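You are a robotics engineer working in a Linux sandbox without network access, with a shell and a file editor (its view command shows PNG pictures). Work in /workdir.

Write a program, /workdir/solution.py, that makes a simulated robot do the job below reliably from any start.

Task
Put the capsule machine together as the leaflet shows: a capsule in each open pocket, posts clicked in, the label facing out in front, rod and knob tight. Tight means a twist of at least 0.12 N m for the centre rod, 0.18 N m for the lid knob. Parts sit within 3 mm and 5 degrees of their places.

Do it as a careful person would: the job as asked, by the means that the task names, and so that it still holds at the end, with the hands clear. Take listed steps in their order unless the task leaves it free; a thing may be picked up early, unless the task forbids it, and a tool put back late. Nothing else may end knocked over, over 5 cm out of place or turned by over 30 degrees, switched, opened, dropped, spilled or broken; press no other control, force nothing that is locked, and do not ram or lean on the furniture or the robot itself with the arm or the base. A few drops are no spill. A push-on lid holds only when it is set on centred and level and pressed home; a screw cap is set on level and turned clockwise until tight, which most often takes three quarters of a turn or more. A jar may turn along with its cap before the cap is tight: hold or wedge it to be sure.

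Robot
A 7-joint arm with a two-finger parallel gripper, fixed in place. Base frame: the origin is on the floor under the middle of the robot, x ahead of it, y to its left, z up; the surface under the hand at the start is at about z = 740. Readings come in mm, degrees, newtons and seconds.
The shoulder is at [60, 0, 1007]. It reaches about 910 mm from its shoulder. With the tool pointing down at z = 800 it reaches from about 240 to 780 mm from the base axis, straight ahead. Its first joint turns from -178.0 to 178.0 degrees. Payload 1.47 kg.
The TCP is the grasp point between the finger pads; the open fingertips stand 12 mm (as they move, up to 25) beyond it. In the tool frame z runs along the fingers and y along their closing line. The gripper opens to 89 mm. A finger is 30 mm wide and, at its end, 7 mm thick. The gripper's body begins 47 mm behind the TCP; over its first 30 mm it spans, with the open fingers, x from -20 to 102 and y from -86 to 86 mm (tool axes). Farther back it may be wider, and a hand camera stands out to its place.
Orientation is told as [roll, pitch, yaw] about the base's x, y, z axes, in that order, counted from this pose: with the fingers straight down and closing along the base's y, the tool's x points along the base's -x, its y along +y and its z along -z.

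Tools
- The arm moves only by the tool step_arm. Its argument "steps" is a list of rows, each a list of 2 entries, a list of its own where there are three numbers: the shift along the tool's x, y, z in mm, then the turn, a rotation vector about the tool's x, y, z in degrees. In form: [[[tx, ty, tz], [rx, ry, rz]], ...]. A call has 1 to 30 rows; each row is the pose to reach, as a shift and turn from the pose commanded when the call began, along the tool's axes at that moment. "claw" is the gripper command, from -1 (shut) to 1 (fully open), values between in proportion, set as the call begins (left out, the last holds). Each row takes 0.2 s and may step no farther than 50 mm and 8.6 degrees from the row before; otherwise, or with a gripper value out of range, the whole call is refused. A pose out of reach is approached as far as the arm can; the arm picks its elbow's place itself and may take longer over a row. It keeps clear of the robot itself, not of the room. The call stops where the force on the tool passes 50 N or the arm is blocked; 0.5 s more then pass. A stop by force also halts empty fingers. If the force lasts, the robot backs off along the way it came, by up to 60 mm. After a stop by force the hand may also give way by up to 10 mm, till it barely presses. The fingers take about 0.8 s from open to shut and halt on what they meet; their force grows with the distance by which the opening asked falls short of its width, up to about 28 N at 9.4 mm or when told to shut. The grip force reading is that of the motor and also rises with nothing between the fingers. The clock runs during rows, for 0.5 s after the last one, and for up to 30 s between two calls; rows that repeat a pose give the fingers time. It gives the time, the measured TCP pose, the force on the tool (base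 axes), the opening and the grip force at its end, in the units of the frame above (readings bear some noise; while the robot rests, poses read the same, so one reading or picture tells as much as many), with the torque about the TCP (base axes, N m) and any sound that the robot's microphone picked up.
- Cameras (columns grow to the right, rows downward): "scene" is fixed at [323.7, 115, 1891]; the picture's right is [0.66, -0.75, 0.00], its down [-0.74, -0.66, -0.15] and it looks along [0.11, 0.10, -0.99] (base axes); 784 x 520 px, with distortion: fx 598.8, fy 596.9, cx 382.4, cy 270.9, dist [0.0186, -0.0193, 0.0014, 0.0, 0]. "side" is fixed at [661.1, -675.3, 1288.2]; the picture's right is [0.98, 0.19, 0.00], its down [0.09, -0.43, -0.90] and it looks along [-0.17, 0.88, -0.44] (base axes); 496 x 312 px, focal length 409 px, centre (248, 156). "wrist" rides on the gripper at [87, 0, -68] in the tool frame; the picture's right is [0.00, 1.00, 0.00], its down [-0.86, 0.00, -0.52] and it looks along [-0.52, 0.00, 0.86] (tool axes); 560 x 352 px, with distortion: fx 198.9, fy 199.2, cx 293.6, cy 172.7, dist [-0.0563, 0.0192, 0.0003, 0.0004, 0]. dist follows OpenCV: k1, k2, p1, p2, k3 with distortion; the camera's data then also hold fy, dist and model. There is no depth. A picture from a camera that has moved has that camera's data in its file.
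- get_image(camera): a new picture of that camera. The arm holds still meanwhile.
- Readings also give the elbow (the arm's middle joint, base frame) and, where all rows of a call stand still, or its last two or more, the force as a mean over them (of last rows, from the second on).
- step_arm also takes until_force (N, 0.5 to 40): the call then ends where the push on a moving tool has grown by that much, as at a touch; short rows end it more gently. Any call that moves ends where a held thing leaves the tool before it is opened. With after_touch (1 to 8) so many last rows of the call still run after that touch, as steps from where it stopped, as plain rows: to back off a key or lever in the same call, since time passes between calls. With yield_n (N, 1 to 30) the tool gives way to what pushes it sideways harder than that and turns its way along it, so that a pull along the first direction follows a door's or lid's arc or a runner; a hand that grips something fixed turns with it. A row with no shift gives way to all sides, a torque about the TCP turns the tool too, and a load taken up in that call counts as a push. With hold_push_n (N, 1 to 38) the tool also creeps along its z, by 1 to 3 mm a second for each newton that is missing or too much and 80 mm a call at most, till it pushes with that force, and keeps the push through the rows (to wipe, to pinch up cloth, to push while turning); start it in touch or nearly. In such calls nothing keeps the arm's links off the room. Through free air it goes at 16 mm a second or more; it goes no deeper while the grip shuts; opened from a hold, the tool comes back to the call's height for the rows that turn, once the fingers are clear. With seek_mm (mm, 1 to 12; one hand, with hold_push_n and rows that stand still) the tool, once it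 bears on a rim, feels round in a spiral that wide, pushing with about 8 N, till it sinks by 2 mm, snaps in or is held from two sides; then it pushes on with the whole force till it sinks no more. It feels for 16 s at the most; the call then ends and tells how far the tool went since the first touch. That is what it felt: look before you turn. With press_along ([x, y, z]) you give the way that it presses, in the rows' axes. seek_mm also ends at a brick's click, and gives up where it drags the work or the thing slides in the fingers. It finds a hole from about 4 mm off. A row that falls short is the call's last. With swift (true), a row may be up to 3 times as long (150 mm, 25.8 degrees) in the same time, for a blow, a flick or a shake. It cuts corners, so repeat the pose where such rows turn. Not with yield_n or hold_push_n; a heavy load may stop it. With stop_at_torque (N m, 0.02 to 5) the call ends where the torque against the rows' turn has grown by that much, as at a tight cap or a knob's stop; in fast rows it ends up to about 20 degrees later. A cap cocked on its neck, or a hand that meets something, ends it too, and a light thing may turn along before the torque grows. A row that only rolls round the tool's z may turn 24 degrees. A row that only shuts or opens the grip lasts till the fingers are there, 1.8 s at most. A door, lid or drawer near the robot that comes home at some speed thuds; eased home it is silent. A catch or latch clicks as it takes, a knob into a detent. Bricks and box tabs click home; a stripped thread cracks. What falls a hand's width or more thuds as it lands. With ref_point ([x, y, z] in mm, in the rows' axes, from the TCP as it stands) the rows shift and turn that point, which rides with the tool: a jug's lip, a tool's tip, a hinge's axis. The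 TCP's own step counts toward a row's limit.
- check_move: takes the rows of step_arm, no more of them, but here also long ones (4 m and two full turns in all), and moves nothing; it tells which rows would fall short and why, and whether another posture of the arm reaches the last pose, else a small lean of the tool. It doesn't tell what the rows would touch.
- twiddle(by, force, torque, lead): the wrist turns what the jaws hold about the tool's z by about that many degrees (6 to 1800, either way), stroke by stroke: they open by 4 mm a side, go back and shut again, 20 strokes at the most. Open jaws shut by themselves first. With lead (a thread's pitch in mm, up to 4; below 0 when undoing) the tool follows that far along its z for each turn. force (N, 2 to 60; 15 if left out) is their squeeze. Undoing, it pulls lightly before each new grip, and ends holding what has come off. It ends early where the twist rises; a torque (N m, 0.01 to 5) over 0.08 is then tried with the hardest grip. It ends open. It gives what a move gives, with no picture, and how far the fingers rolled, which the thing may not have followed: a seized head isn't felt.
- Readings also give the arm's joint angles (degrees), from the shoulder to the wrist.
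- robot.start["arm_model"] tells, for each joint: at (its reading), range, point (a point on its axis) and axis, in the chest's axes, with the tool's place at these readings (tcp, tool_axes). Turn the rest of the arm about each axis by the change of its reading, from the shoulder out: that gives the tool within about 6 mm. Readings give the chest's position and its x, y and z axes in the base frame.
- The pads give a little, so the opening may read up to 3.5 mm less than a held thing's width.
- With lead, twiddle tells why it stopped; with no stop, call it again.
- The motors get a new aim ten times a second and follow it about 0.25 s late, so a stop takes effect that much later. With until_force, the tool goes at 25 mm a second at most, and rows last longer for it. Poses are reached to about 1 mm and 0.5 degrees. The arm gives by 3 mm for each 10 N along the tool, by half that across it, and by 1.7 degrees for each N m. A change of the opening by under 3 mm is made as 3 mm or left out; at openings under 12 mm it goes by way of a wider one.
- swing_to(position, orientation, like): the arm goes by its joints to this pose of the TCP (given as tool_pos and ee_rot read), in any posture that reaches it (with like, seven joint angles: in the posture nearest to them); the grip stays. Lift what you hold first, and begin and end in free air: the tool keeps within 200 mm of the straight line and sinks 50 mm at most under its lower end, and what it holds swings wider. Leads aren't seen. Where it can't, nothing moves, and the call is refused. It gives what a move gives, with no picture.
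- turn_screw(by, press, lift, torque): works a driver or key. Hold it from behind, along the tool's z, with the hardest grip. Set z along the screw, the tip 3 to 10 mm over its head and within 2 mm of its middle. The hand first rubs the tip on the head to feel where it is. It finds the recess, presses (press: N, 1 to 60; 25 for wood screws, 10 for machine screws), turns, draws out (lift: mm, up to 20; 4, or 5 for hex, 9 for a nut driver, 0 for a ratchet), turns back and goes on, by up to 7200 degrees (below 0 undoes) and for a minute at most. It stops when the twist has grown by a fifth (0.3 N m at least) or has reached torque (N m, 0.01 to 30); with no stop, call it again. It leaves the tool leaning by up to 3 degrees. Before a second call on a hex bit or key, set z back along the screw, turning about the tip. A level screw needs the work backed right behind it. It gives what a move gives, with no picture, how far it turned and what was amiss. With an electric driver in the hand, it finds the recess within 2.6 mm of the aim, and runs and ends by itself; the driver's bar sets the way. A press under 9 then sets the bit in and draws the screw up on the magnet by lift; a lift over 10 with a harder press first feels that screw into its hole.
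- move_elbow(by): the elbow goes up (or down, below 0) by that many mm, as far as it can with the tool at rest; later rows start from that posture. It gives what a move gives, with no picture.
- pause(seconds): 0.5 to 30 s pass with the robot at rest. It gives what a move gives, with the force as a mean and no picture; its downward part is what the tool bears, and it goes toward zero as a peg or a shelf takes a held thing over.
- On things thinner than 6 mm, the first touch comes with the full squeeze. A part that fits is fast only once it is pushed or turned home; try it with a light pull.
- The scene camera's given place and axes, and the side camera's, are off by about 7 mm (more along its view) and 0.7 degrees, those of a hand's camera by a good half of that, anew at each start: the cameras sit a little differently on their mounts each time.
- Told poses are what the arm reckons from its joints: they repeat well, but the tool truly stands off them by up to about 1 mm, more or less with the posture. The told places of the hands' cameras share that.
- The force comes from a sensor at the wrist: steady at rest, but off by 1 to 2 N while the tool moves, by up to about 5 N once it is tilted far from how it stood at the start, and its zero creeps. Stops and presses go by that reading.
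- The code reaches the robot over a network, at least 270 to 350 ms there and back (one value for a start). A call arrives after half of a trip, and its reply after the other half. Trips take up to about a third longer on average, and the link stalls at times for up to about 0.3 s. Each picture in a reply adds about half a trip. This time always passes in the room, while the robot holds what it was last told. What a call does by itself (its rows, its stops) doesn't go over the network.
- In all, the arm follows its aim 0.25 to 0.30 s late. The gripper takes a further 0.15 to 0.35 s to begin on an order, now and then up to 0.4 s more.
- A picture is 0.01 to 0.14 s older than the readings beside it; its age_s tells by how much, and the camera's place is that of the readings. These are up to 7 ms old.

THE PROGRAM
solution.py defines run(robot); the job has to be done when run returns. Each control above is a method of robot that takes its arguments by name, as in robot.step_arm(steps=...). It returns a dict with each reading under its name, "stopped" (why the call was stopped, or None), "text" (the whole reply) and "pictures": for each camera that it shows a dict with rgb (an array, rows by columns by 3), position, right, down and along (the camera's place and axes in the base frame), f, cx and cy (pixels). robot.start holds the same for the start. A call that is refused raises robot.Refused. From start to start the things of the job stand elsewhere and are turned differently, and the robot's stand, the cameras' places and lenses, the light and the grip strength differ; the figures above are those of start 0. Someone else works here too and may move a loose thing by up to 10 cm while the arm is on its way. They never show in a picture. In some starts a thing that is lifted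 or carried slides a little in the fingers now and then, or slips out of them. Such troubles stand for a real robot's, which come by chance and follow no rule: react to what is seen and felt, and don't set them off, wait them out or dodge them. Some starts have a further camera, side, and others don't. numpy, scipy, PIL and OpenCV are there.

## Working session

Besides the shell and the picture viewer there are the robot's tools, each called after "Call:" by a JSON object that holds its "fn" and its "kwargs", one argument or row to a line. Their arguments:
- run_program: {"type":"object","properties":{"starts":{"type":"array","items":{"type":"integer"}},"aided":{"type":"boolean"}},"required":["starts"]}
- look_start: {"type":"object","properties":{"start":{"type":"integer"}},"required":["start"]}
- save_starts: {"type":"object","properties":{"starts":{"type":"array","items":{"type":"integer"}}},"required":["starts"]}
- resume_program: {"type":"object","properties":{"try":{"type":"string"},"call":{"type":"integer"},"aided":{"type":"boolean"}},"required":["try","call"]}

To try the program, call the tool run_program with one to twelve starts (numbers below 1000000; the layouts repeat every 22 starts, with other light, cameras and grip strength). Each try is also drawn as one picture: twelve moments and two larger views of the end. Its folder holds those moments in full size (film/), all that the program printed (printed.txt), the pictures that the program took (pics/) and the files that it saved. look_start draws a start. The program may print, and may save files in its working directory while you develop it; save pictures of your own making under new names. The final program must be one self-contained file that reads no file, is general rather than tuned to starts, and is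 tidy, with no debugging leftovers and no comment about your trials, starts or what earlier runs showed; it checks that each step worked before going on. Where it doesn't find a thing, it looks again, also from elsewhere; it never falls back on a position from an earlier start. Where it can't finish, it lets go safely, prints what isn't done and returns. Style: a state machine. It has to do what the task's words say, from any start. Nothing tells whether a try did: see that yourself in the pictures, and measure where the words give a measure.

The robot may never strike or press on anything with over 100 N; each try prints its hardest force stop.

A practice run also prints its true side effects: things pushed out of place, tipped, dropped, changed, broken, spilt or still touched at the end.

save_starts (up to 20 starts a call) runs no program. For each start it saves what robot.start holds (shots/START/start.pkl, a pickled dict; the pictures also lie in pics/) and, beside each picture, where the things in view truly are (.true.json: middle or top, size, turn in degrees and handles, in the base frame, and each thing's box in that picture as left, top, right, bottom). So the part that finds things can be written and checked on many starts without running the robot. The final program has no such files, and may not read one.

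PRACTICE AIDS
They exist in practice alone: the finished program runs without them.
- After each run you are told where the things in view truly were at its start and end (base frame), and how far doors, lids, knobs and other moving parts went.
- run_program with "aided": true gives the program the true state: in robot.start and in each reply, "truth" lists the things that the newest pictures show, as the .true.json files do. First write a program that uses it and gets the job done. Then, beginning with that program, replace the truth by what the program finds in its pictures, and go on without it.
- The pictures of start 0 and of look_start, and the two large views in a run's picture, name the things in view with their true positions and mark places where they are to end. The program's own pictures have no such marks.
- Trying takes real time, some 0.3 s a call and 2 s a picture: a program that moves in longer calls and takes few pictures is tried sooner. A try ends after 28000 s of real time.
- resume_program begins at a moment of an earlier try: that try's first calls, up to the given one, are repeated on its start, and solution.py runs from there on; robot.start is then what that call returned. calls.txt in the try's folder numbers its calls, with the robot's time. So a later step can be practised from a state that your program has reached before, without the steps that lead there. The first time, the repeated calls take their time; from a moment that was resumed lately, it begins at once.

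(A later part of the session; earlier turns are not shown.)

```bash
cd /workdir; cat dev/src/5_arm.py dev/src/6_plan.py
```

```text
# ---------------------------------------------------------------- the arm

WIDE_OPEN = 88.8
TRAVEL_ROOM = 30.0
UNREACHED = -999.0


class Setback(Exception):
    """A step did not go as it should."""


class Kinematics:
    """The arm's joints, for many poses at a time."""

    def __init__(self, start):
        model = start["arm_model"]
        chest, tool = np.eye(4), np.eye(4)
        chest[:3] = np.c_[np.transpose(start["chest axes"]), start["chest position"]]
        tool[:3] = np.c_[np.transpose(model["tool_axes"]), model["tcp"]]
        self.tool = chest @ tool
        self.rest, self.limits = np.array(model["at"]), np.array(model["range"])
        self.points = carry(chest, model["point"])
        self.axes = unit(np.array(model["axis"]) @ chest[:3, :3].T)
        self.shoulder = self.points[0]

    def azimuth(self, point):
        return bearing(point - self.shoulder)

    def forward(self, joints):
        """Tool poses, and a point and the direction of each joint's axis."""
        turn, shift = np.tile(np.eye(3), (len(joints), 1, 1)), np.zeros((len(joints), 3))
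        points, axes = [], []
        for point, axis, angles in zip(self.points, self.axes, (joints - self.rest).T):
            points.append(turn @ point + shift)
            axes.append(turn @ axis)
            turn = turn @ Rotation.from_rotvec(np.outer(angles, axis), degrees=True).as_matrix()
            shift = points[-1] - turn @ point
        poses = np.tile(np.eye(4), (len(joints), 1, 1))
        poses[:, :3, :3], poses[:, :3, 3] = turn, shift
        return poses @ self.tool, np.stack(points, 1), np.stack(axes, 1)

    def solve(self, poses):
        """Joint angles with the elbow up, and how many degrees they keep from their limits."""
        poses = np.array(poses)
        joints = np.tile([0.0, 20, 0, 100, 0, 60, 0], (len(poses), 1))
        joints[:, 0] = self.azimuth(poses[:, :3, 3] - 200 * poses[:, :3, 2])
        yaws = np.arctan2(-poses[:, 1, 0] - poses[:, 0, 1], poses[:, 1, 1] - poses[:, 0, 0])
        joints[:, 6] = (joints[:, 0] - np.degrees(yaws)) % 360 - 180
        free = [0, 1, 3, 4, 5, 6]
        for _ in range(25):
            now, points, axes = self.forward(joints)
            turn = Rotation.from_matrix(poses[:, :3, :3] @ now[:, :3, :3].transpose(0, 2, 1)).as_rotvec()
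            miss = np.c_[(poses - now)[:, :3, 3] / 300, turn]
            if abs(miss).max() < 1e-3:
                break
            slopes = np.dstack([np.cross(axes, now[:, None, :3, 3] - points) / 300, axes])[:, free]
            stiffness = slopes @ slopes.transpose(0, 2, 1) + 1e-4 * np.eye(6)
            step = np.degrees(np.linalg.solve(stiffness, slopes @ miss[..., None])[..., 0])
            joints[:, free] += step / np.maximum(abs(step).max(1, keepdims=True) / 20, 1)
            joints[:, 3] = np.maximum(joints[:, 3], 28)
        joints[:, 6] = (joints[:, 6] + 180) % 360 - 180
        low, high = self.limits.T.copy()
        low[1], high[3] = -38, 170    # short of the robot's body
        low[[3, 5]] = 33, 7           # and of a stretched elbow and wrist
        margin = np.minimum(joints - low, high - joints).min(1) - 2
        return joints, np.where(abs(miss).max(1) < 3e-3, margin, UNREACHED)

    def room(self, joints, things):
        """Distance from the wrist and the forearm to things and to the table."""
        _, points, axes = self.forward(joints)
        wrist, flange = points[:, 5], points[:, 6]
        middles = np.stack([*(wrist - k * axes[:, 4] for k in range(0, 300, 60)),
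                            *(flange - k * axes[:, 6] for k in (0, 50, 100)),
                            *(wrist + k * axes[:, 5] for k in (-40, 40))], 1)
        return np.minimum(distance_to(middles, things), middles[..., 2] - TABLE).min(1) - 55


def joint_path(first, last):
    return np.linspace(first, last, int(abs((last - first) * [3, 2, 1, 2, 1, 1, 1]).max() / 7) + 2)


def room_for(points, tools, things):
    """For each tool pose, the distance from points that ride on it to things and to the table."""
    tools = np.array(tools)
    moved = points @ tools[:, :3, :3].transpose(0, 2, 1) + tools[:, None, :3, 3]
    return np.minimum(distance_to(moved, things, TRAVEL_ROOM + 5), moved[..., 2] - TABLE).min(1)


class Arm:
    def __init__(self, robot):
        self.robot = robot
        self.kinematics = Kinematics(robot.start)
        self.gripped = 0.0    # the width of the part that is being carried
        self.sounds = ""
        self.is_wary = False    # things may not be where they are believed to be
        self.take_note(robot.start)
        self.aim = self.pose    # the commanded pose, from which rows count
        self.camera = Camera()
        self.camera.mount = inverse(self.pose) @ Picture(robot.start["pictures"]["wrist"], self.camera).told

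    def take_note(self, reply):
        self.reply = reply
        self.pose = frame(*reply["tool_pos"], *reply["ee_rot"][::-1]) @ POINT_DOWN
        self.joints = np.array(reply["joint angles"])
        self.opening = reply["gripper_width"]
        self.stopped = reply["stopped"] or ""
        self.sounds += " ".join(line for line in reply["text"].splitlines() if line.startswith("heard"))
        if self.gripped and ("left the tool" in self.stopped or self.opening < 0.4 * self.gripped):
            self.gripped, self.aim = 0.0, self.pose
            raise Setback("it slipped out of the fingers")

    def picture(self):
        return Picture(self.robot.get_image(camera="wrist")["pictures"]["wrist"], self.camera, self.opening)

    def follow(self, poses, opening=None, **options):
        """Goes through poses and tells whether it got to the last without being stopped."""
        if opening is not None:
            options["claw"] = float(np.clip(2 * opening / WIDE_OPEN - 1, -1, 1))
        for first in range(0, len(poses), 30):
            changes = [inverse(self.aim) @ pose for pose in poses[first:first + 30]]
            rows = [[change[:3, 3].round(3).tolist(), turn_of(change).round(3).tolist()] for change in changes]
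            self.take_note(self.robot.step_arm(steps=rows, **options))
            self.aim = self.aim @ changes[-1]
            distance, angle = gap(self.aim, self.pose)
            if self.stopped or "hold_push_n" in options or distance > 5 or angle > 3:
                self.aim = self.pose
                return False
        return True

    def move(self, target, step=25.0, **options):
        return self.follow(between(self.aim, target, step, 6), **options)

    def set_jaws(self, opening):
        self.follow([self.aim], opening)

    def call(self, control, **arguments):
        self.take_note(getattr(self.robot, control)(**arguments))
        self.aim = self.pose

    def torque_about(self, axis):
        """The torque on the tool about the upright line through a pose."""
        lever = (self.pose - axis)[:3, 3] / 1000
        return self.reply["moment"][2] + np.cross(lever, self.reply["ft_force"])[2]

    def swing(self, joints, target):
        """Goes by the joints, in legs short enough to stay near the straight line."""
        legs = int(abs(joints[0] - self.joints[0]) // 70) + 1
        stations = np.linspace(self.joints, joints, legs + 1)[1:]
        for station, pose in zip(stations, [*self.kinematics.forward(stations)[0][:-1], target]):
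            try:
                self.call("swing_to", position=pose[:3, 3].tolist(), orientation=angles_of(pose @ POINT_DOWN),
                          like=station.tolist())
            except self.robot.Refused:
                return False
            if self.stopped or gap(pose, self.pose)[0] > 8:
                return False
            self.aim = pose
        return True

    def glide(self, joints, target):
        """Goes the way of a swing, but gently, row by row."""
        first = self.posture_at(self.aim)
        poses = [*self.kinematics.forward(joint_path(first, joints))[0][1:-1], target]
        return self.follow([row for a, b in zip([self.aim, *poses], poses) for row in between(a, b, 35, 8)])

    def lift_elbow(self):
        """Long runs of rows can leave the elbow low at one side, where the arm moves poorly."""
        usual, margin = self.kinematics.solve([self.pose])
        now, high = self.kinematics.forward(np.vstack([self.joints, usual]))[1][:, 3, 2]
        if margin[0] > UNREACHED and high > now + 15:
            self.call("move_elbow", by=high - now)

    def posture_at(self, pose):
        """Joint angles for a pose near the present one."""
        (joints,), (margin,) = self.kinematics.solve([pose])
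        joints[6] += 360 * np.round((self.joints[6] - joints[6]) / 360)
        return joints if margin > UNREACHED and abs(joints - self.joints).max() < 75 else self.joints

    def raised(self, pose, level):
        """A pose lifted to a level and drawn in as far as the reach demands, with its joints."""
        inward = -heading(self.kinematics.azimuth(pose[:3, 3]))
        lift = max(level - pose[2, 3], 0)
        poses = [shifted(pose, lift * UP + k * inward) for k in np.r_[0:lift + 11:10, -10:-60:-10]]
        joints, margin = self.kinematics.solve(poses)
        reached = margin > np.clip(self.kinematics.solve([pose])[1][0] - 2, UNREACHED, -1)
        first = np.argmax(reached)
        return (poses[first], joints[first]) if reached[first] else (None, None)

    def rise_to(self, level):
        pose = self.raised(self.aim, min(level, TABLE + 450))[0]
        if pose is not None:
            self.move(pose)
        self.lift_elbow()

    def travel(self, target, things, load=np.zeros((0, 3))):
        """Goes to a pose over the things, as low as leaves room for the arm, the hand and its load."""
        skin = hand(self.opening).skin
        points = np.vstack([skin, load])

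        def is_free(riders, a, b, wanted):
            room = room_for(riders, [a, *between(a, b, 15, 5)], things)
            return room.min() > min(room[0], room[-1], wanted) - 1.5

        distance, angle = gap(self.aim, target)
        if distance < 120 and angle < 30 and is_free(points, self.aim, target, 15):
            near = abs(self.kinematics.solve([target])[0][0, 6] - self.joints[6]) < 90
            if near and self.move(target):
                return
        for level in min(self.aim[2, 3], target[2, 3]) + np.arange(0, 450, 25):
            start, (end, last) = self.raised(self.aim, level)[0], self.raised(target, level)
            if start is None or end is None:
                continue
            path = joint_path(self.posture_at(start), last)
            if (self.kinematics.room(path, things).min() > 15
                    and room_for(points, self.kinematics.forward(path)[0], things).min() > TRAVEL_ROOM
                    and is_free(skin, end, target, 0)):
                break
        else:
            self.rise_to(self.aim[2, 3] + 80)
            raise Setback("there is no free way for the arm")
        if gap(self.aim, start)[0] > 1 and not self.move(start, 35):
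            raise Setback(f"the arm was stopped as it rose: {self.stopped}")
        usual, other = (self.glide, self.swing) if self.gripped else (self.swing, self.glide)
        if not usual(last, end) and ("force" in self.stopped or "blocked" in self.stopped or not other(last, end)):
            raise Setback(f"the arm was stopped on its way: {self.stopped}")
        self.lift_elbow()
        care = {"until_force": 15} if self.is_wary else {}
        if gap(end, target)[0] > 0.1 and not self.move(target, **care):
            raise Setback(f"the arm was stopped as it came down: {self.stopped}")

    def viewpoint(self, point, distance, yaw, things, pitches=(0, 20, 40, 55, 70), unlike=()):
        """A free pose that aims the camera at a point, as near to a yaw as may be and unlike some pictures."""
        options = sorted(itertools.product(range(-180, 180, 15), pitches),
                         key=lambda option: abs(option[0]) + 0.8 * abs(option[1] - pitches[0]))
        sight = frame(*carry(self.camera.mount, [0, -0.1 * distance, distance]))
        points = hand(WIDE_OPEN).skin
        for rise in (0, 50, 100, 160):
            poses = [frame(*(point + rise * UP), yaw + turn, pitch) @ POINT_DOWN @ inverse(sight)
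                     for turn, pitch in options]
            for pose, joints, margin in zip(poses, *self.kinematics.solve(poses)):
                if (margin > 3 and joints[3] < 158 and self.kinematics.room(joints[None], things)[0] > 20
                        and room_for(points, [pose], things)[0] > 20
                        and (rise > 100 or all(gap(pose @ self.camera.mount, p.pose)[0] > 60 for p in unlike))):
                    return pose
        raise Setback("there is no place to look from")

    def look_at(self, point, distance, yaw, things, **options):
        self.travel(self.viewpoint(point, distance, yaw, things, **options), things)
        return self.picture()


# ---------------------------------------------------------------- choosing a grip

class Handling:
    """How a shape is gripped and set in."""

    def __init__(self, widths, floor, catches, holds=(), handle=(0, 0), draw=25, proud=0.0, torque=None):
        self.widths = widths      # the width between the jaws for each yaw of the hand, the best first
        self.floor = floor        # how low on the standing part the fingertips go
        self.catches = catches    # heights over its place at which it may catch on a rim
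        self.holds = holds        # point, yaw and width of further grips, for when it lies awkwardly
        self.handle = handle      # where on it the fingers meet
        self.draw = draw          # how far it is first lifted straight up
        self.proud = proud        # how high it stands before it is clicked or screwed home
        self.torque = torque      # the twist, in N m, from which on it is tight


HANDLING = {
    DRAWER: Handling({0: 6, 90: 31.6}, 52, (90, 6), [((0, 0, 62), 0, 6), ((0, 0, 60), 90, 31.6),
                                                     ((0, 0, 18), 90, 38.4)]),
    MECHANISM: Handling({0: 28.6, 180: 28.6}, 41, (58, 50),
                        [((0, 2, 45), 0, 28.6), ((0, 2, 7), 0, 28.6), ((0, 0, 32), 90, 59), ((0, -10, 35), 90, 60)],
                        handle=(0, 2)),
    DECK: Handling({yaw: 20 for yaw in range(0, 360, 90)}, 8, (6,)),
    WHEEL: Handling({0: 29}, 13, (23,)),
    BRUSH: Handling({90: 6, 270: 6, 0: 35.4, 180: 35.4}, 22, (13,),
                    [((2, 0, 30), 0, 35.4), ((0, 0, 17.7), 90, 37.8), ((12, 50, 7), 0, 13), ((12, -50, 7), 0, 13)],
                    handle=(2, 0)),
    CAPSULE: Handling({0: 29.5}, 13.5, (10,), [((0, 0, z), 0, 29.5 if z > 18 else 31) for z in (8, 12, 16, 19)]),
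    ROD: Handling({0: 7.5}, 132, (58, 51, 37), [((0, 0, 92), 0, 7), ((0, 0, 71), 0, 22)], draw=55, proud=6.3, torque=0.12),
    POST: Handling({0: 18}, 86, (12,), [((0, 0, z), 0, 18) for z in (95, 60, 35)], proud=2.0),
    PANE: Handling({0: 3, 180: 3}, 75, (100,),
                   [((x, 0, z), 0, 3) for x, z in [(0, 88), (-50, 88), (50, 88), *oblong(56, 12, y=44)]]),
    LID: Handling({yaw: 38 for yaw in range(0, 180, 36)}, 13.5, (38, 7)),
    KNOB: Handling({0: 28}, 4, (12.4,), [((0, 0, z), 0, 28) for z in (7, 11, 15)], proud=4.4, torque=0.18),
}


class Grip:
    """The hand at a hold on a part, with the point of the pads that lies aside and inset from their tip."""

    def __init__(self, shape, hold, width, aside=0.0, inset=0.0, cost=0.0):
        self.width, self.cost = width, cost
        self.wide, self.loose = (width + 11 + 3 * (width > 4), max(width + 7, 14)) if width else (0, 0)
        self.pinch = frame(aside, 0, tip_length(width) - inset)
        self.tool = hold @ POINT_DOWN @ inverse(self.pinch)
        points = carry(inverse(self.tool), shape.skin)
        self.depth = tip_length(width) - points[abs(points[:, 0]) < 25, 2].min()


@lru_cache(maxsize=None)
def grips(shape):
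    """All grips that keep the hand clear of the part itself, the most trusted first."""
    handling, found = HANDLING[shape], []
    inset = min(15, (shape.height - handling.floor) / 2)
    tilts = [0] if shape is CAPSULE else range(-60, 61, 5)
    for tilt, (yaw, width) in itertools.product(tilts, handling.widths.items()):
        aside = (15 - inset) * min(1, abs(tilt) / 25)    # a leaning finger holds with its lower corner
        height = handling.floor + heading(abs(tilt)) @ [inset, 15 - aside, 0]
        cost = 0.15 * abs(tilt) + 2 * (tilt != 0) + 4 * (width != next(iter(handling.widths.values())))
        found.append(Grip(shape, frame(*handling.handle, height, yaw, tilt), width, -np.sign(tilt) * aside, inset, cost))
    for (point, yaw, width), turn, tilt, (aside, inset) in itertools.product(
            handling.holds, (0, 180), range(-135, 136, 15), [(0, 13), (0, 7), (0, 3), (-9, 6), (9, 6)]):
        if not turn or shape in (MECHANISM, BRUSH, PANE):
            cost = 12 + 0.05 * abs(tilt) + 0.2 * abs(aside) - 0.3 * inset + 8 * (inset < 5)
            found.append(Grip(shape, frame(*point, yaw + turn, tilt), width, aside, inset, cost))
    clear = [grip for grip in found if shape.distance(carry(grip.tool, hand(grip.wide).skin)).min() > 0.3
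             and hand(grip.width + 2).distance(carry(inverse(grip.tool), shape.skin)).min() > 0]
    return sorted(clear, key=lambda grip: grip.cost)


def look_alikes(pose, symmetry):
    if not symmetry and tilt_of(pose) > 3:    # start a round thing from where its y axis is level
        pose = pose @ frame(yaw=np.degrees(np.arctan2(pose[2, 1], pose[2, 0])))
    return [pose @ frame(yaw=turn) for turn in np.arange(0, 360, 360 / (symmetry or 24))]


def best_station(kinematics, poses, grip, opening, rise, things):
    """Of a part's poses, the one that leaves most room to the hand as it holds, lifts and backs off."""
    best = -np.inf, None
    points = np.vstack([hand(opening).skin, hand(grip.width).skin[::3]])
    tools = np.array(poses) @ grip.tool
    poses = np.array(poses)[(tools[:, 2, :3] @ points.T).min(1) + tools[:, 2, 3] > TABLE + 0.5]
    if not len(poses):
        return best
    paths = np.stack([*(frame(z=k * rise) @ poses @ grip.tool for k in (0, 0.5, 1)),
                      *(poses @ grip.tool @ frame(z=-k * (grip.depth + 20)) for k in (0.3, 0.6, 1))], 1)
    joints, margins = kinematics.solve(paths.reshape(-1, 4, 4))
    for pose, path, angles, margin in zip(poses, paths, joints.reshape(-1, 6, 7), margins.reshape(-1, 6)):
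        if margin.min() < -1.5 or np.ptp(angles[:, 6]) > 90:
            continue
        ease = np.interp(margin.min(), [-1.5, 3, 20], [-6, 0.5, 4]) - 0.005 * abs(angles[0, 6])
        if ease + 8 > best[0] and room_for(points, path[:1], things)[0] > 0.5:
            room = min(room_for(points, path, things).min(), kinematics.room(angles, things).min() - 15, 8)
            if room > 0.5 and ease + room_worth(room) > best[0]:
                best = ease + room_worth(room), pose
    return best


def room_worth(room):
    return np.interp(room, [0, 2, 8], [-4, 4, 8])


def choose_grip(kinematics, shape, options, sources, targets, rise, things):
    """Of some grips, the one that serves best at both ends, with its source and target."""
    best = -np.inf, None
    for grip in options:
        if best[1] and grip.cost > min(best[1][0].cost + 10, 24 - best[0]):
            break
        taking, source = best_station(kinematics, sources, grip, grip.wide, HANDLING[shape].draw, things)
        if taking + 12 - grip.cost > best[0]:
            giving, target = best_station(kinematics, targets, grip, grip.loose, rise, things)
            if taking + giving - grip.cost > best[0]:
                best = taking + giving - grip.cost, (grip, source, target)
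    return best[1]


def free_spots(table, shoulder, things, near, count=3):
    """Points on the table with much room round them, in easy reach and not far from a point."""
    grid = table_grid(table, 25, 80)
    room = distance_to(grid + 10 * UP, things, 130)
    reach = np.linalg.norm((grid - shoulder)[:, :2], axis=1)
    worth = room - 0.08 * np.linalg.norm(grid - near, axis=1) - 0.5 * np.maximum(abs(reach - 560) - 70, 0)
    spots = []
    for _ in range(count):
        spots.append(grid[worth.argmax()])
        worth[np.linalg.norm(grid - spots[-1], axis=1) < 100] = -np.inf
    return spots


def laid_on(shape, point, attitude):
    """The pose in which a part with this attitude rests on a point."""
    points = carry(attitude, shape.skin)
    return shifted(attitude, point - [*points[:, :2].mean(0), points[:, 2].min()])


def fingertips_on(shape):
    """The shut fingers set on a part's top, upright or leaning on one corner."""
    return [Grip(shape, frame(0, 0, shape.height, yaw, tilt), 0, -15 * np.sign(tilt))
            for tilt in sorted(range(-40, 41, 5), key=abs) for yaw in (0, 180)]


# ---------------------------------------------------------------- sliding a part
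# A pane that lies flat is wider than the jaws open. So it is slid part way over the table's edge,
# where one pad gets under it and tips it up about its foot till both fingers get round it.

OVERHANG = 28.0
RAISING_LEAN = 45.0
RAISING_OPENING = 34.0
RAISING_WAY = [(116, 15), (112, -7), (88, -8.5), (83, 10)]    # distance and elevation of the lower pad's tip


def pivots(table, shoulder):
    """Where the foot of a pane lies that overhangs the table's near edge; y points away from the edge."""
    corners = cv2.boxPoints(cv2.minAreaRect(table))
    a, b = min(zip(corners, np.roll(corners, -1, 0)), key=lambda side: np.linalg.norm(sum(side) / 2 - shoulder[:2]))
    edge = [frame(*point, TABLE, bearing(b - a)) for point in np.linspace(a, b, 27)[3:-3]]
    return [pose @ frame(y=PANE.height - OVERHANG - inside(table, pose[:3, 3])) for pose in edge]


def tipped(pivot, pane, lean):
    """The pose of a pane, with the same face up, that leans from a pivot toward the table's edge."""
    return pivot @ frame(z=1.5, roll=lean) @ frame(yaw=180 * (pane[2, 1] < 0))


def raising_way(pivot, tool):
    """Poses of the hand that lead its lower pad round and under a pane's edge, and on to tool."""
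    pad = carry(tool, [0, -np.sign(tool[2, 1]) * RAISING_OPENING / 2, tip_length(RAISING_OPENING)])
    return [*(shifted(tool, carry(pivot @ frame(roll=-elevation), [0, -distance, 0]) - pad)
              for distance, elevation in RAISING_WAY), tool]


def roomy_route(table, shoulder, things, skin, start, ends):
    """The route for a flat part's middle to one of ends that keeps it best clear of things and within reach."""
    grid = np.vstack([start, *ends, table_grid(table, 20, 25)])
    points = grid[:, None] + thinned(skin, 100) - start
    points[..., 2] = TABLE + 3
    reach = np.linalg.norm((grid - shoulder)[:, :2], axis=1)
    room = np.min([distance_to(points, things, 25).min(1), [inside(table, point) / 2 for point in grid],
                   (reach - 200) / 2, (780 - reach) / 2], 0)
    steps = cdist(grid[:, :2], grid[:, :2])
    weights = (steps < 46) * (steps + 1) * (1 + (np.maximum(25 - room, 0) / 5) ** 4)
    costs, before = dijkstra(weights, indices=0, return_predecessors=True)
    route = [1 + np.argmin(costs[1:len(ends) + 1])]
    while before[route[-1]] >= 0:
        route.append(before[route[-1]])
    return grid[route[::-1]]


def sliding_moves(route, turn=0.0):
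    """Moves that take a part along a route and turn it at the end. As it turns it goes round in small
    circles, since the table then holds it back less."""
    corners = [frame(*point[:2]) for point in route]
    corners += [frame(*(route[-1] + 12 * heading(15 * yaw))[:2], yaw=yaw)
                for yaw in np.linspace(0, turn, int(abs(turn) / 2.5))]
    way = [pose for a, b in zip(corners, corners[1:]) for pose in between(a, b, 12, 5)]
    return np.array([corners[0], *way]) @ inverse(corners[0])


def pressing_way(kinematics, moves, point, opening, things):
    """Tool poses that keep the fingertips on a point of a sliding part, for as many of its moves as may be."""
    best = -np.inf, []
    for tilt, yaw in itertools.product((0, 25, -25, 45, -45), range(0, 360, 30 if opening else 15)):
        tools = moves @ frame(*point, yaw, tilt) @ POINT_DOWN @ frame(15 * np.sign(tilt), 0, -tip_length(opening))
        joints, margins = kinematics.solve(tools)
        if margins[:5].min() < 0:
            continue
        room = np.minimum(room_for(hand(opening).skin, frame(z=10) @ tools, things), kinematics.room(joints, things) - 12)
        is_free = (margins > 0) & (room > np.clip(room[0] - 1, 2, 10))
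        count = np.argmin([*is_free & (abs(np.diff(joints[:, 6], prepend=joints[0, 6])) < 90), False])
        worth = count - 0.2 * abs(tilt) + 0.5 * min(room[0], 12) + 0.2 * min(margins[0], 10)
        best = (worth, tools[:count]) if count >= min(len(moves), 5) and worth > best[0] else best
    return best[1]


def hindrance(skin, moves, things):
    """How many of a sliding part's moves lead through things, tall ones above all."""
    points, total = np.array([carry(move, thinned(skin, 80)) for move in moves]), 0
    for height, weight in ((3, 1), (28, 5)):
        points[..., 2] = TABLE + height
        total += weight * (distance_to(points, things, 5).min(1) < 3).sum()
    return total
```

```bash
cd /workdir; cat dev/src/4_find.py; cat /tmp/q.py; cat dev/ev.py; cat dev/x3.py; cat dev/mk.sh
```

```text
# ---------------------------------------------------------------- finding things on the table

ON_TABLE = (5, 5, 0, 0, 0, 5)
ANY_WAY = (5, 5, 5, 8, 8, 8)
# The height and the least and greatest area of the patch of colour that gives a thing away.
PATCHES = {BODY: (80, 12000, 60000), RACK: (22, 12000, 70000), LID: (12, 9000, 40000),
           WHEEL: (10, 2500, 14000), DECK: (5, 5000, 19000), BRUSH: (19, 1000, 6000),
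           STAND: (8, 500, 10000), DRAWER: (30, 1400, 8000), CAPSULE: (24, 80, 1100),
           MECHANISM: (52, 350, 4500), KNOB: (22, 120, 1300)}


def resting_poses(shape, point):
    """The ways in which a thing may lie at a point, and how far a fit may stray from them."""
    if shape is not BRUSH:
        return all_turns(shape, point), ON_TABLE
    leans = [frame(z=z, pitch=pitch) @ frame(z=-19) for z, pitch in ((15, -26), (22, 0), (19, 28))]
    return [pose @ lean for pose in all_turns(shape, point) for lean in leans], ANY_WAY


def table_outline(pictures):
    corners = []
    for picture in pictures:
        mask = cv2.morphologyEx(picture.colours["green"] & picture.clear, cv2.MORPH_OPEN, np.ones((7, 7)))
        for contour in cv2.findContours(mask, cv2.RETR_EXTERNAL, cv2.CHAIN_APPROX_SIMPLE)[0]:
            if cv2.contourArea(contour) > 0.02 * mask.size:
                corners.extend(picture.on_level(contour, TABLE)[:, :2])
    return cv2.convexHull(np.array(corners, np.float32)) if corners else None


def inside(table, point):
    """How far a point lies within the table's edge."""
    return cv2.pointPolygonTest(table, (float(point[0]), float(point[1])), True)


def sightings(pictures, shape, table, others):
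    """Poses and qualities of all that looks like a shape and is none of others, the best first."""
    height, smallest, largest = PATCHES[shape]
    seeds, found = [], []
    for picture in pictures:
        for seed in picture.blobs(next(iter(shape.paints)), TABLE + height, smallest, largest):
            ray = seed + np.arange(-12, 300, 4)[:, None] * unit(picture.pose[:3, 3] - seed)
            if inside(table, seed) > -15 and distance_to(ray, others).min() > 1:
                seeds.append((unit(seed - picture.pose[:3, 3])[2], seed))
    tried = []
    for _, seed in sorted(seeds, key=lambda entry: entry[0])[:12]:
        views = by_view(pictures, seed)
        if not views or any(np.linalg.norm((seed - point)[:2]) < near for point, near in tried):
            continue
        poses, spread = resting_poses(shape, seed)
        span = 40 if shape is STAND else np.clip(0.25 * shape.radius, 8, 30)
        pose, quality = locate(views, shape, poses, span, spread, others, keep=8 if shape is BRUSH else 3)
        tried.append((seed, max(span / 2, 0.6 * shape.radius * (quality > 0.6))))
        found.append((pose, quality))
    distinct = []
    for pose, quality in sorted(found, key=lambda entry: -entry[1]):
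        if all(gap(pose, other)[0] > 20 for other, _ in distinct):
            distinct.append((pose, quality))
    return distinct


def facing_front(pictures, body):
    """Of the body's four look-alike turns, the one with the notch in the front wall."""
    def mismatch(pose):
        notch = Shape(BODY.solids, [outline(oblong(24, 9.5, -30, -70.5), 100, 2)])
        along = abs(notch.edges[:, 3]) > 0.5
        supports = []
        for chosen in (along, ~along):
            part = Shape(BODY.solids, [notch.edges[chosen]])
            supports.append(refine(pictures, part, pose, (0.1, 0.1, 0, 0, 0, 0), reaches=(1.2,))[1])
        return supports[0] - supports[1]
    return min((body @ frame(yaw=turn) for turn in (0, 90, 180, 270)), key=mismatch)


def find_leaflet(pictures, table, shoulder):
    """The pose of the standing leaflet, from the long straight foot of its white sheet."""
    best = None, 0.4
    for picture in pictures:
        mask = cv2.morphologyEx(picture.colours["pale"] & picture.clear, cv2.MORPH_CLOSE, np.ones((7, 7)))
        for contour in cv2.findContours(mask, cv2.RETR_LIST, cv2.CHAIN_APPROX_SIMPLE)[0]:
            corners = picture.on_level(cv2.approxPolyDP(contour, 3, True), TABLE + 5)
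            for a, b in zip(corners, np.roll(corners, 1, 0)):
                if not 140 < np.linalg.norm(b - a) < 450 or min(inside(table, a), inside(table, b)) < 20:
                    continue
                if np.cross(b - a, a - shoulder)[2] < 0:
                    a, b = b, a
                along = unit(b - a)
                yaw = np.degrees(np.arctan2(along[1], along[0]))
                poses = [frame(*middle[:2], TABLE, yaw) for middle in (a + 210 * along, b - 210 * along)]
                views = [picture, *(p for p in pictures if p is not picture)]
                best = max(best, locate(views, LEAFLET, poses, 12), key=lambda entry: entry[1])
    return best[0]


def label_share(pictures, pane):
    """How much of the label's yellow shows on a pane's -y side, whichever way the pane leans."""
    shares = [0.0]
    for picture, lean in itertools.product(pictures, (-PANE_LEAN, PANE_LEAN)):
        points = carry(pane @ frame(roll=lean), LABEL)
        if unit(picture.pose[:3, 3] - points.mean(0)) @ pane[:3, 1] < -0.25:
            yellow = picture.colours["yellow"] & picture.clear
            shares.append(picture.lookup(yellow, picture.project(points)).mean())
    return max(shares)


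def label_match(pictures, pane):
    """How well the label shows where a pose has it: bright from the front and dull from behind."""
    total, points = 0.0, carry(pane, LABEL)
    for picture in pictures:
        front = -unit(picture.pose[:3, 3] - points.mean(0)) @ pane[:3, 1]
        bright, dull = (picture.lookup(picture.colours[colour] & picture.clear, picture.project(points)).mean()
                        for colour in ("yellow", "straw"))
        total += abs(front) * (bright + dull) + front * (3 * bright - dull)
    return total




# ---------------------------------------------------------------- finding a part that has fallen

def table_grid(table, pitch, margin):
    low, high = table.min((0, 1)), table.max((0, 1))
    points = itertools.product(np.arange(low[0], high[0], pitch), np.arange(low[1], high[1], pitch), [TABLE])
    return np.array([point for point in points if inside(table, point) > margin])


def grounded(points, things):
    """Points moved up or down to the top of whatever stands there."""
    levels = TABLE + np.arange(208, -1, -2.0)
    columns = np.repeat(np.array(points, float)[:, None], len(levels), 1)
    columns[..., 2] = levels
    solid = distance_to(columns, [thing for thing in things if thing[0] not in (PANE, POST, ROD)], 1) <= 0
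    solid[:, -1] = True
    return columns[np.arange(len(columns)), solid.argmax(1)]


def unexplained(picture, things, table):
    """A picture in which the leaflet and the edges of the table and of the things count as hidden."""
    mask = picture.clear.copy()
    rim = carry(inverse(picture.pose), outline(list(table[:, 0]), TABLE, 1)[:, :3])
    for pixel in picture.pixels(rim[rim[:, 2] > 50]):
        cv2.circle(mask, np.round(pixel).astype(int).tolist(), 3, 0, -1)
    for shape, pose in things:
        if shape is LEAFLET:
            hull = cv2.convexHull(picture.project(carry(pose, shape.skin)).astype(np.int32))
            cv2.polylines(cv2.fillConvexPoly(mask, hull, 0), [hull], True, 0, 8)
        points, directions = visible_edges(picture, shape, pose, every=True)
        ends = picture.project(carry(pose, points[:, None] + [[-2.5], [2.5]] * directions[:, None]))
        cv2.polylines(mask, list(np.round(ends).astype(np.int32)), False, 0, 2)
    rest = copy.copy(picture)
    rest.clear = mask
    return rest


def match_scores(pictures, maps, shape, poses):
    """How well each of many poses matches the pictures' edge maps and colours."""
    edges, total = thinned(shape.all_edges, 60).astype(np.float32), 0.0
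    for picture, image in zip(pictures, maps):
        to_camera = (inverse(picture.pose) @ poses).astype(np.float32)
        turns, shifts = to_camera[:, :3, :3].transpose(0, 2, 1), to_camera[:, None, :3, 3]
        points = edges[:, :3] @ turns + shifts
        normals = unit(np.cross(edges[:, 3:6] @ turns, points))
        layer = np.round(np.arctan2(normals[..., 1], normals[..., 0]) / np.pi * DIRECTIONS).astype(int)
        total += picture.lookup(image, picture.pixels(points + edges[:, 6:7] * normals), layer % DIRECTIONS).mean(1)
        for colour, painted in shape.paints.items():
            pixels = picture.pixels(thinned(painted, 10).astype(np.float32) @ turns + shifts)
            total += 0.3 / len(shape.paints) * picture.lookup(picture.colours[colour], pixels).mean(1)
    return total


def strewn(shape, seeds, random):
    """For each seed a pose that rests at its level, on a face or leaning on an edge."""
    count = len(seeds)
    angles = np.c_[random.uniform(0, 360, count), random.uniform(-45, 45, count) * random.integers(0, 2, count)]
    faces = Rotation.create_group("O").as_matrix()[random.integers(0, 24, count)]
    turns = Rotation.from_euler("ZX", angles, degrees=True).as_matrix() @ faces
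    poses = np.tile(np.eye(4), (count, 1, 1))
    poses[:, :3, :3] = turns
    poses[:, :3, 3] = seeds - (turns @ random.choice(shape.all_edges, count)[:, :3, None])[..., 0]
    poses[:, 2, 3] = seeds[:, 2] - (turns[:, 2] @ shape.skin.T).min(1)
    return poses


def jostled(shape, poses, size, random):
    """Poses moved at random so that their edges shift by about size; half of them stay level."""
    values = random.normal(0, size, (len(poses), 6)) * random.uniform(0.2, 1.2, (len(poses), 1))
    values[::2, 2:5] = 0
    moved = poses.copy()
    moved[:, :3, :3] = Rotation.from_rotvec(1.5 * values[:, 3:] / shape.radius).as_matrix() @ poses[:, :3, :3]
    moved[:, :3, 3] += values[:, :3] + (poses - moved)[:, :3, :3] @ shape.middle
    return moved


def hunt(pictures, shape, seeds, table, others, random):
    """Likely poses, the best first, of a part that may lie at any of seeds and in any way."""
    fresh = [np.where(unexplained(p, others, table).clear, p.edge_maps, np.float32(0.12)) for p in pictures]

    @lru_cache(maxsize=1)
    def maps(size):
        kernel = np.ones((2 * size - 1, 2 * size - 1))
        return [np.array([cv2.GaussianBlur(cv2.dilate(cv2.blur(layer, (2, 2)), kernel), (0, 0), 0.6 * size)
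                          for layer in layers]) for layers in fresh]

    seeds = grounded(seeds, others)
    odds = np.ones(len(seeds))
    for picture, layers in zip(pictures, fresh):
        signs = sum((picture.colours[colour] for colour in shape.paints), layers.max(0))
        odds *= 0.05 + picture.lookup(cv2.GaussianBlur(signs, (0, 0), 4), picture.project(seeds + 8 * UP))
    poses, scores = [], []
    for _ in range(20):
        poses.append(strewn(shape, random.choice(seeds, 4000, p=odds / odds.sum()), random))
        scores.append(match_scores(pictures, maps(3), shape, poses[-1]))
    poses, scores = np.concatenate(poses), np.concatenate(scores)
    for size, keep in ((3, 400), (3, 250), (2, 150), (2, 100), (2, 60), (1, 40), (1, 30), (1, 20), (1, 16)):
        poses = poses[np.argsort(-scores)[:8 * keep]]
        sunk = distance_to(np.array([carry(pose, thinned(shape.skin, 40)) for pose in poses]), others, 1).min(1)
        poses = poses[np.argsort(sunk < -3 * size, kind="stable")]
        cells = np.round(np.c_[(poses[:, :3, :3] @ shape.middle + poses[:, :3, 3]) / 20, 1.5 * poses[:, :3, 2]])
        poses = poses[np.sort(np.unique(cells, axis=0, return_index=True)[1])[:keep]]
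        for _ in range(2):
            brood = jostled(shape, np.repeat(poses, 24, 0), 1.6 * size, random)
            brood[::24] = poses
            scores = match_scores(pictures, maps(size), shape, brood).reshape(-1, 24)
            poses, scores = brood[24 * np.arange(len(poses)) + scores.argmax(1)], scores.max(1)
    return list(poses[np.argsort(-scores)])


def flips(shape, pose):
    """A pose and those turned half round about the part's middle."""
    middle = frame(*shape.middle)
    return [pose @ middle @ frame(yaw=yaw, roll=roll) @ inverse(middle) for roll in (0, 180) for yaw in (0, 180)]
import sys;sys.path.insert(0,'/workdir/dev')
from ev import *
def last(run,part,tag,k=0):
    r=Run(run);ns=sorted({e['n'] for e in r.ev if e['part']==part and e['tag']==tag});E=[e for e in r.ev if e['part']==part and e['tag']==tag]
    e=E[k];j=job_at(r,e['n']);j.part.pose=e['fits'][0][1];return r,j,E
r,j,E=last('030_start62','lid','confirm');print('lid',j.plan(grips(LID)))
r,j,E=last('030_start43','capsule 1','confirm',4);print('capsule',j.plan(grips(CAPSULE)))
r,j,E=last('030_start43','capsule 1','confirm',0);print('capsule',j.plan(grips(CAPSULE)))
for run in ('030_start60','030_start62'):
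    r,j,E=last(run,'post 2','confirm');print(show(inverse(j.scene.body.pose)@j.part.pose))
    j.drag=lambda o,t,op,pu:print([len(pressing_way(j.arm.kinematics,m,t,op,j.scene.things(j.part))) for m in o[:3]])
    try: j.slide()
    except Setback: pass
r,j,E=last('030_start41','lid knob','confirm',3);j.scene.way_round([r.pic(e['n']) for e in E[3:6]],j.part)
import glob,sys,json,time,pickle
exec('\n'.join(open(f).read() for f in sorted(glob.glob('/workdir/dev/src/*.py'))))
exec(open('/workdir/dev/debug.py').read())
print=_print
def log(s,*a): print(s)
from cam import load
from mont import mont
np.set_printoptions(precision=2,suppress=True,linewidth=200)
class Run:
    def __init__(s,name):
        s.d=glob.glob(f'/workdir/runs/{name}' if '_' in name else f'/workdir/runs/{name}_*')[0];s.ev=pickle.load(open(s.d+'/ev.pkl','rb'))
        s.files=sorted(glob.glob(s.d+'/pics/*wrist.png'));s.pos=np.array([json.load(open(f[:-3]+'json'))['position'] for f in s.files])
        s.cam=Camera(s.ev[0]['mount']);s.cam.correction=s.ev[-1]['corr']
    def e(s,n): return [e for e in s.ev if e['n']==n][-1]
    def pic(s,n):
        e=s.e(n);i=np.linalg.norm(s.pos-e['told'][:3,3],axis=1).argmin();return Picture(load(s.files[i]),s.cam,e['opening'])
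    def raw(s,i,o=88.8): return Picture(load(s.files[i]),s.cam,o)
    def things(s,n): return [(SHAPES[a],b) for a,b in s.e(n)['things']]
    def cp(s,i=0): return {p['name']:p for p in pickle.load(open(sorted(glob.glob(s.d+'/cp*.pkl'))[i],'rb'))['parts']}
def ortho(p,pose,x0,x1,y0,y1,k=6):
    X,Y=np.meshgrid(np.arange(x0,x1,1/k),np.arange(y1,y0,-1/k));px=p.project(carry(pose,np.dstack([X,Y,0*X]))).astype(np.float32)
    im=np.clip(cv2.remap(p.rgb,px[...,0],px[...,1],cv2.INTER_CUBIC)*125,0,255).astype(np.uint8)
    for x in range(-200,200,10):
        for y in range(-200,300,10):
            if x0<x<x1 and y0<y<y1: cv2.circle(im,(int((x-x0)*k),int((y1-y)*k)),2 if x%50==0 and y%50==0 else 1,(255,0,255),-1)
    return im
def job_at(r,n):
    """a Job without robot, in the state of event n"""
    e=r.e(n);cps=sorted(glob.glob(r.d+'/cp*.pkl'),key=lambda f:int(f.split('cp')[-1][:-4]))
    st=pickle.load(open([f for f in cps if int(f.split('cp')[-1][:-4])<n][-1],'rb'))
    j=Job.__new__(Job);j.scene=sc=Scene();j.arm=a=Arm.__new__(Arm);a.kinematics=Kinematics.__new__(Kinematics);vars(a.kinematics).update(st['kin']);a.camera=r.cam
    sc.table=e['table'];j.random=np.random.default_rng(0);j.decoys=[];j.setbacks=j.mishaps=0;j.misfit=False
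    for p in sc.everything:
        d=[d for d in (e.get('parts') or st['parts']) if d['name']==p.name][0];vars(p).update({k:v for k,v in d.items() if k not in('place','symmetry')})
    j.part=[p for p in sc.parts if p.name==e['part']][0]
    if 'parts' not in e:
        L=[p for p in sc.everything if p.pose is not None and p is not j.part]
        if len(L)==len(e['things']):
            for p,(a_,b) in zip(L,e['things']): p.pose=b
    return j
def group(r,n,tag):
    """pictures logged with one log line"""
    i=[k for k,e in enumerate(r.ev) if e['n']==n and e['tag']==tag][0];ns=[n]
    while i>0 and r.ev[i-1]['tag']==tag and len(ns)<{'search':6,'confirm':3}.get(tag,2) and abs(r.ev[i-1]['n']-ns[0])<7: i-=1;ns.insert(0,r.ev[i]['n'])
    return [r.pic(k) for k in ns]
# dev harness: lets go of parts on purpose, to practise the recoveries.  CFG: name fragment -> (chance, modes)
_lift=Job.lift;_follow=Arm.follow;HS=dict(budget=None,done={},rng=None)
def lift(s):
    if HS['rng'] is None: HS['rng']=np.random.default_rng(int(np.asarray(SPY.start['pictures']['scene']['rgb']).sum())+SEED)
    rng=HS['rng'];HS['budget']=None;c=[v for k,v in CFG.items() if k in s.part.name]
    if c and not HS['done'].get(s.part.name):
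        HS['done'][s.part.name]=1
        if rng.random()<c[0][0]:
            mode=rng.choice(c[0][1]);log('FORCED '+mode)
            if mode=='flat':
                _lift(s);a=s.arm;sp=free_spots(s.scene.table,a.kinematics.shoulder,s.scene.things(s.part),s.part.pose[:3,3])
                for k in range(200):
                    pose=laid_on(s.part.shape,sp[rng.integers(3)]+3*UP,frame(yaw=rng.uniform(0,360),roll=rng.choice([-25,25])))
                    if best_station(a.kinematics,[pose],s.grip,60,40,s.scene.things(s.part))[1] is not None: break
                a.travel(pose@inverse(s.held),s.scene.things(s.part),carry(s.held,s.part.shape.skin))
                a.set_jaws(60);a.move(a.aim@frame(z=-60));a.set_jaws(0)
            HS['budget']=[mode,rng.uniform(s.grip.depth+3,150) if mode=='rise' else rng.uniform(.1,.75)*np.linalg.norm((s.goal()-s.part.pose)[:2,3]),s.arm.aim]
    return _lift(s)
def follow(a,poses,opening=None,**o):
    b=HS['budget']
    if b and a.gripped and opening is None:
        for i,p in enumerate(poses):
            d=(p-b[2])[:3,3];h=np.linalg.norm(d[:2])
            if (d[2]>b[1] or h>15) if b[0]=='rise' else h>b[1]:
                HS['budget']=None;_follow(a,poses[:i+1]);log(f'DROP up {d[2]:.0f} side {h:.0f}');a.set_jaws(max(a.opening+8,14));a.set_jaws(0);return _follow(a,poses[i:],opening,**o)
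    return _follow(a,poses,opening,**o)
Job.lift=lift;Arm.follow=follow
#!/bin/bash
# mk.sh "CFG dict" seed build-args...
cd /workdir; (echo "CFG=$1;SEED=$2"; cat dev/x3.py) > /tmp/x.py; shift; shift; python3 dev/build.py add=/tmp/x.py "$@"
```

```bash
cd /workdir; cat dev/slips.py; python3 dev/slips.py 2>&1 | tail -70; nproc
```

```text
import glob,re,sys,numpy as np
for d in sorted(sum([glob.glob(f'/workdir/runs/{a}_*') for a in sys.argv[1:]],[])):
    L=open(d+'/log.txt').read().split('\n');T={int(l.split()[0]):l for l in open(d+'/trace.txt')}
    pos=lambda n:np.array(eval(re.search(r'-> t \S+ (\[.*?\])',T[n]).group(1)))
    for i,l in enumerate(L):
        if ' grip w' in l: g=int(l.split('@')[0])
        if 'slipped out' in l:
            n=int(L[i-1].split('@')[0]);dp=pos(n)-pos(g)
            nxt=next((x for x in L[i:] if ' confirm ' in x or '===' in x),'')
            print(d[-11:],l.split(':')[0],'up %.0f away %.0f'%(dp[2],np.hypot(*dp[:2])),' '.join(nxt.split()[1:]))
2
```

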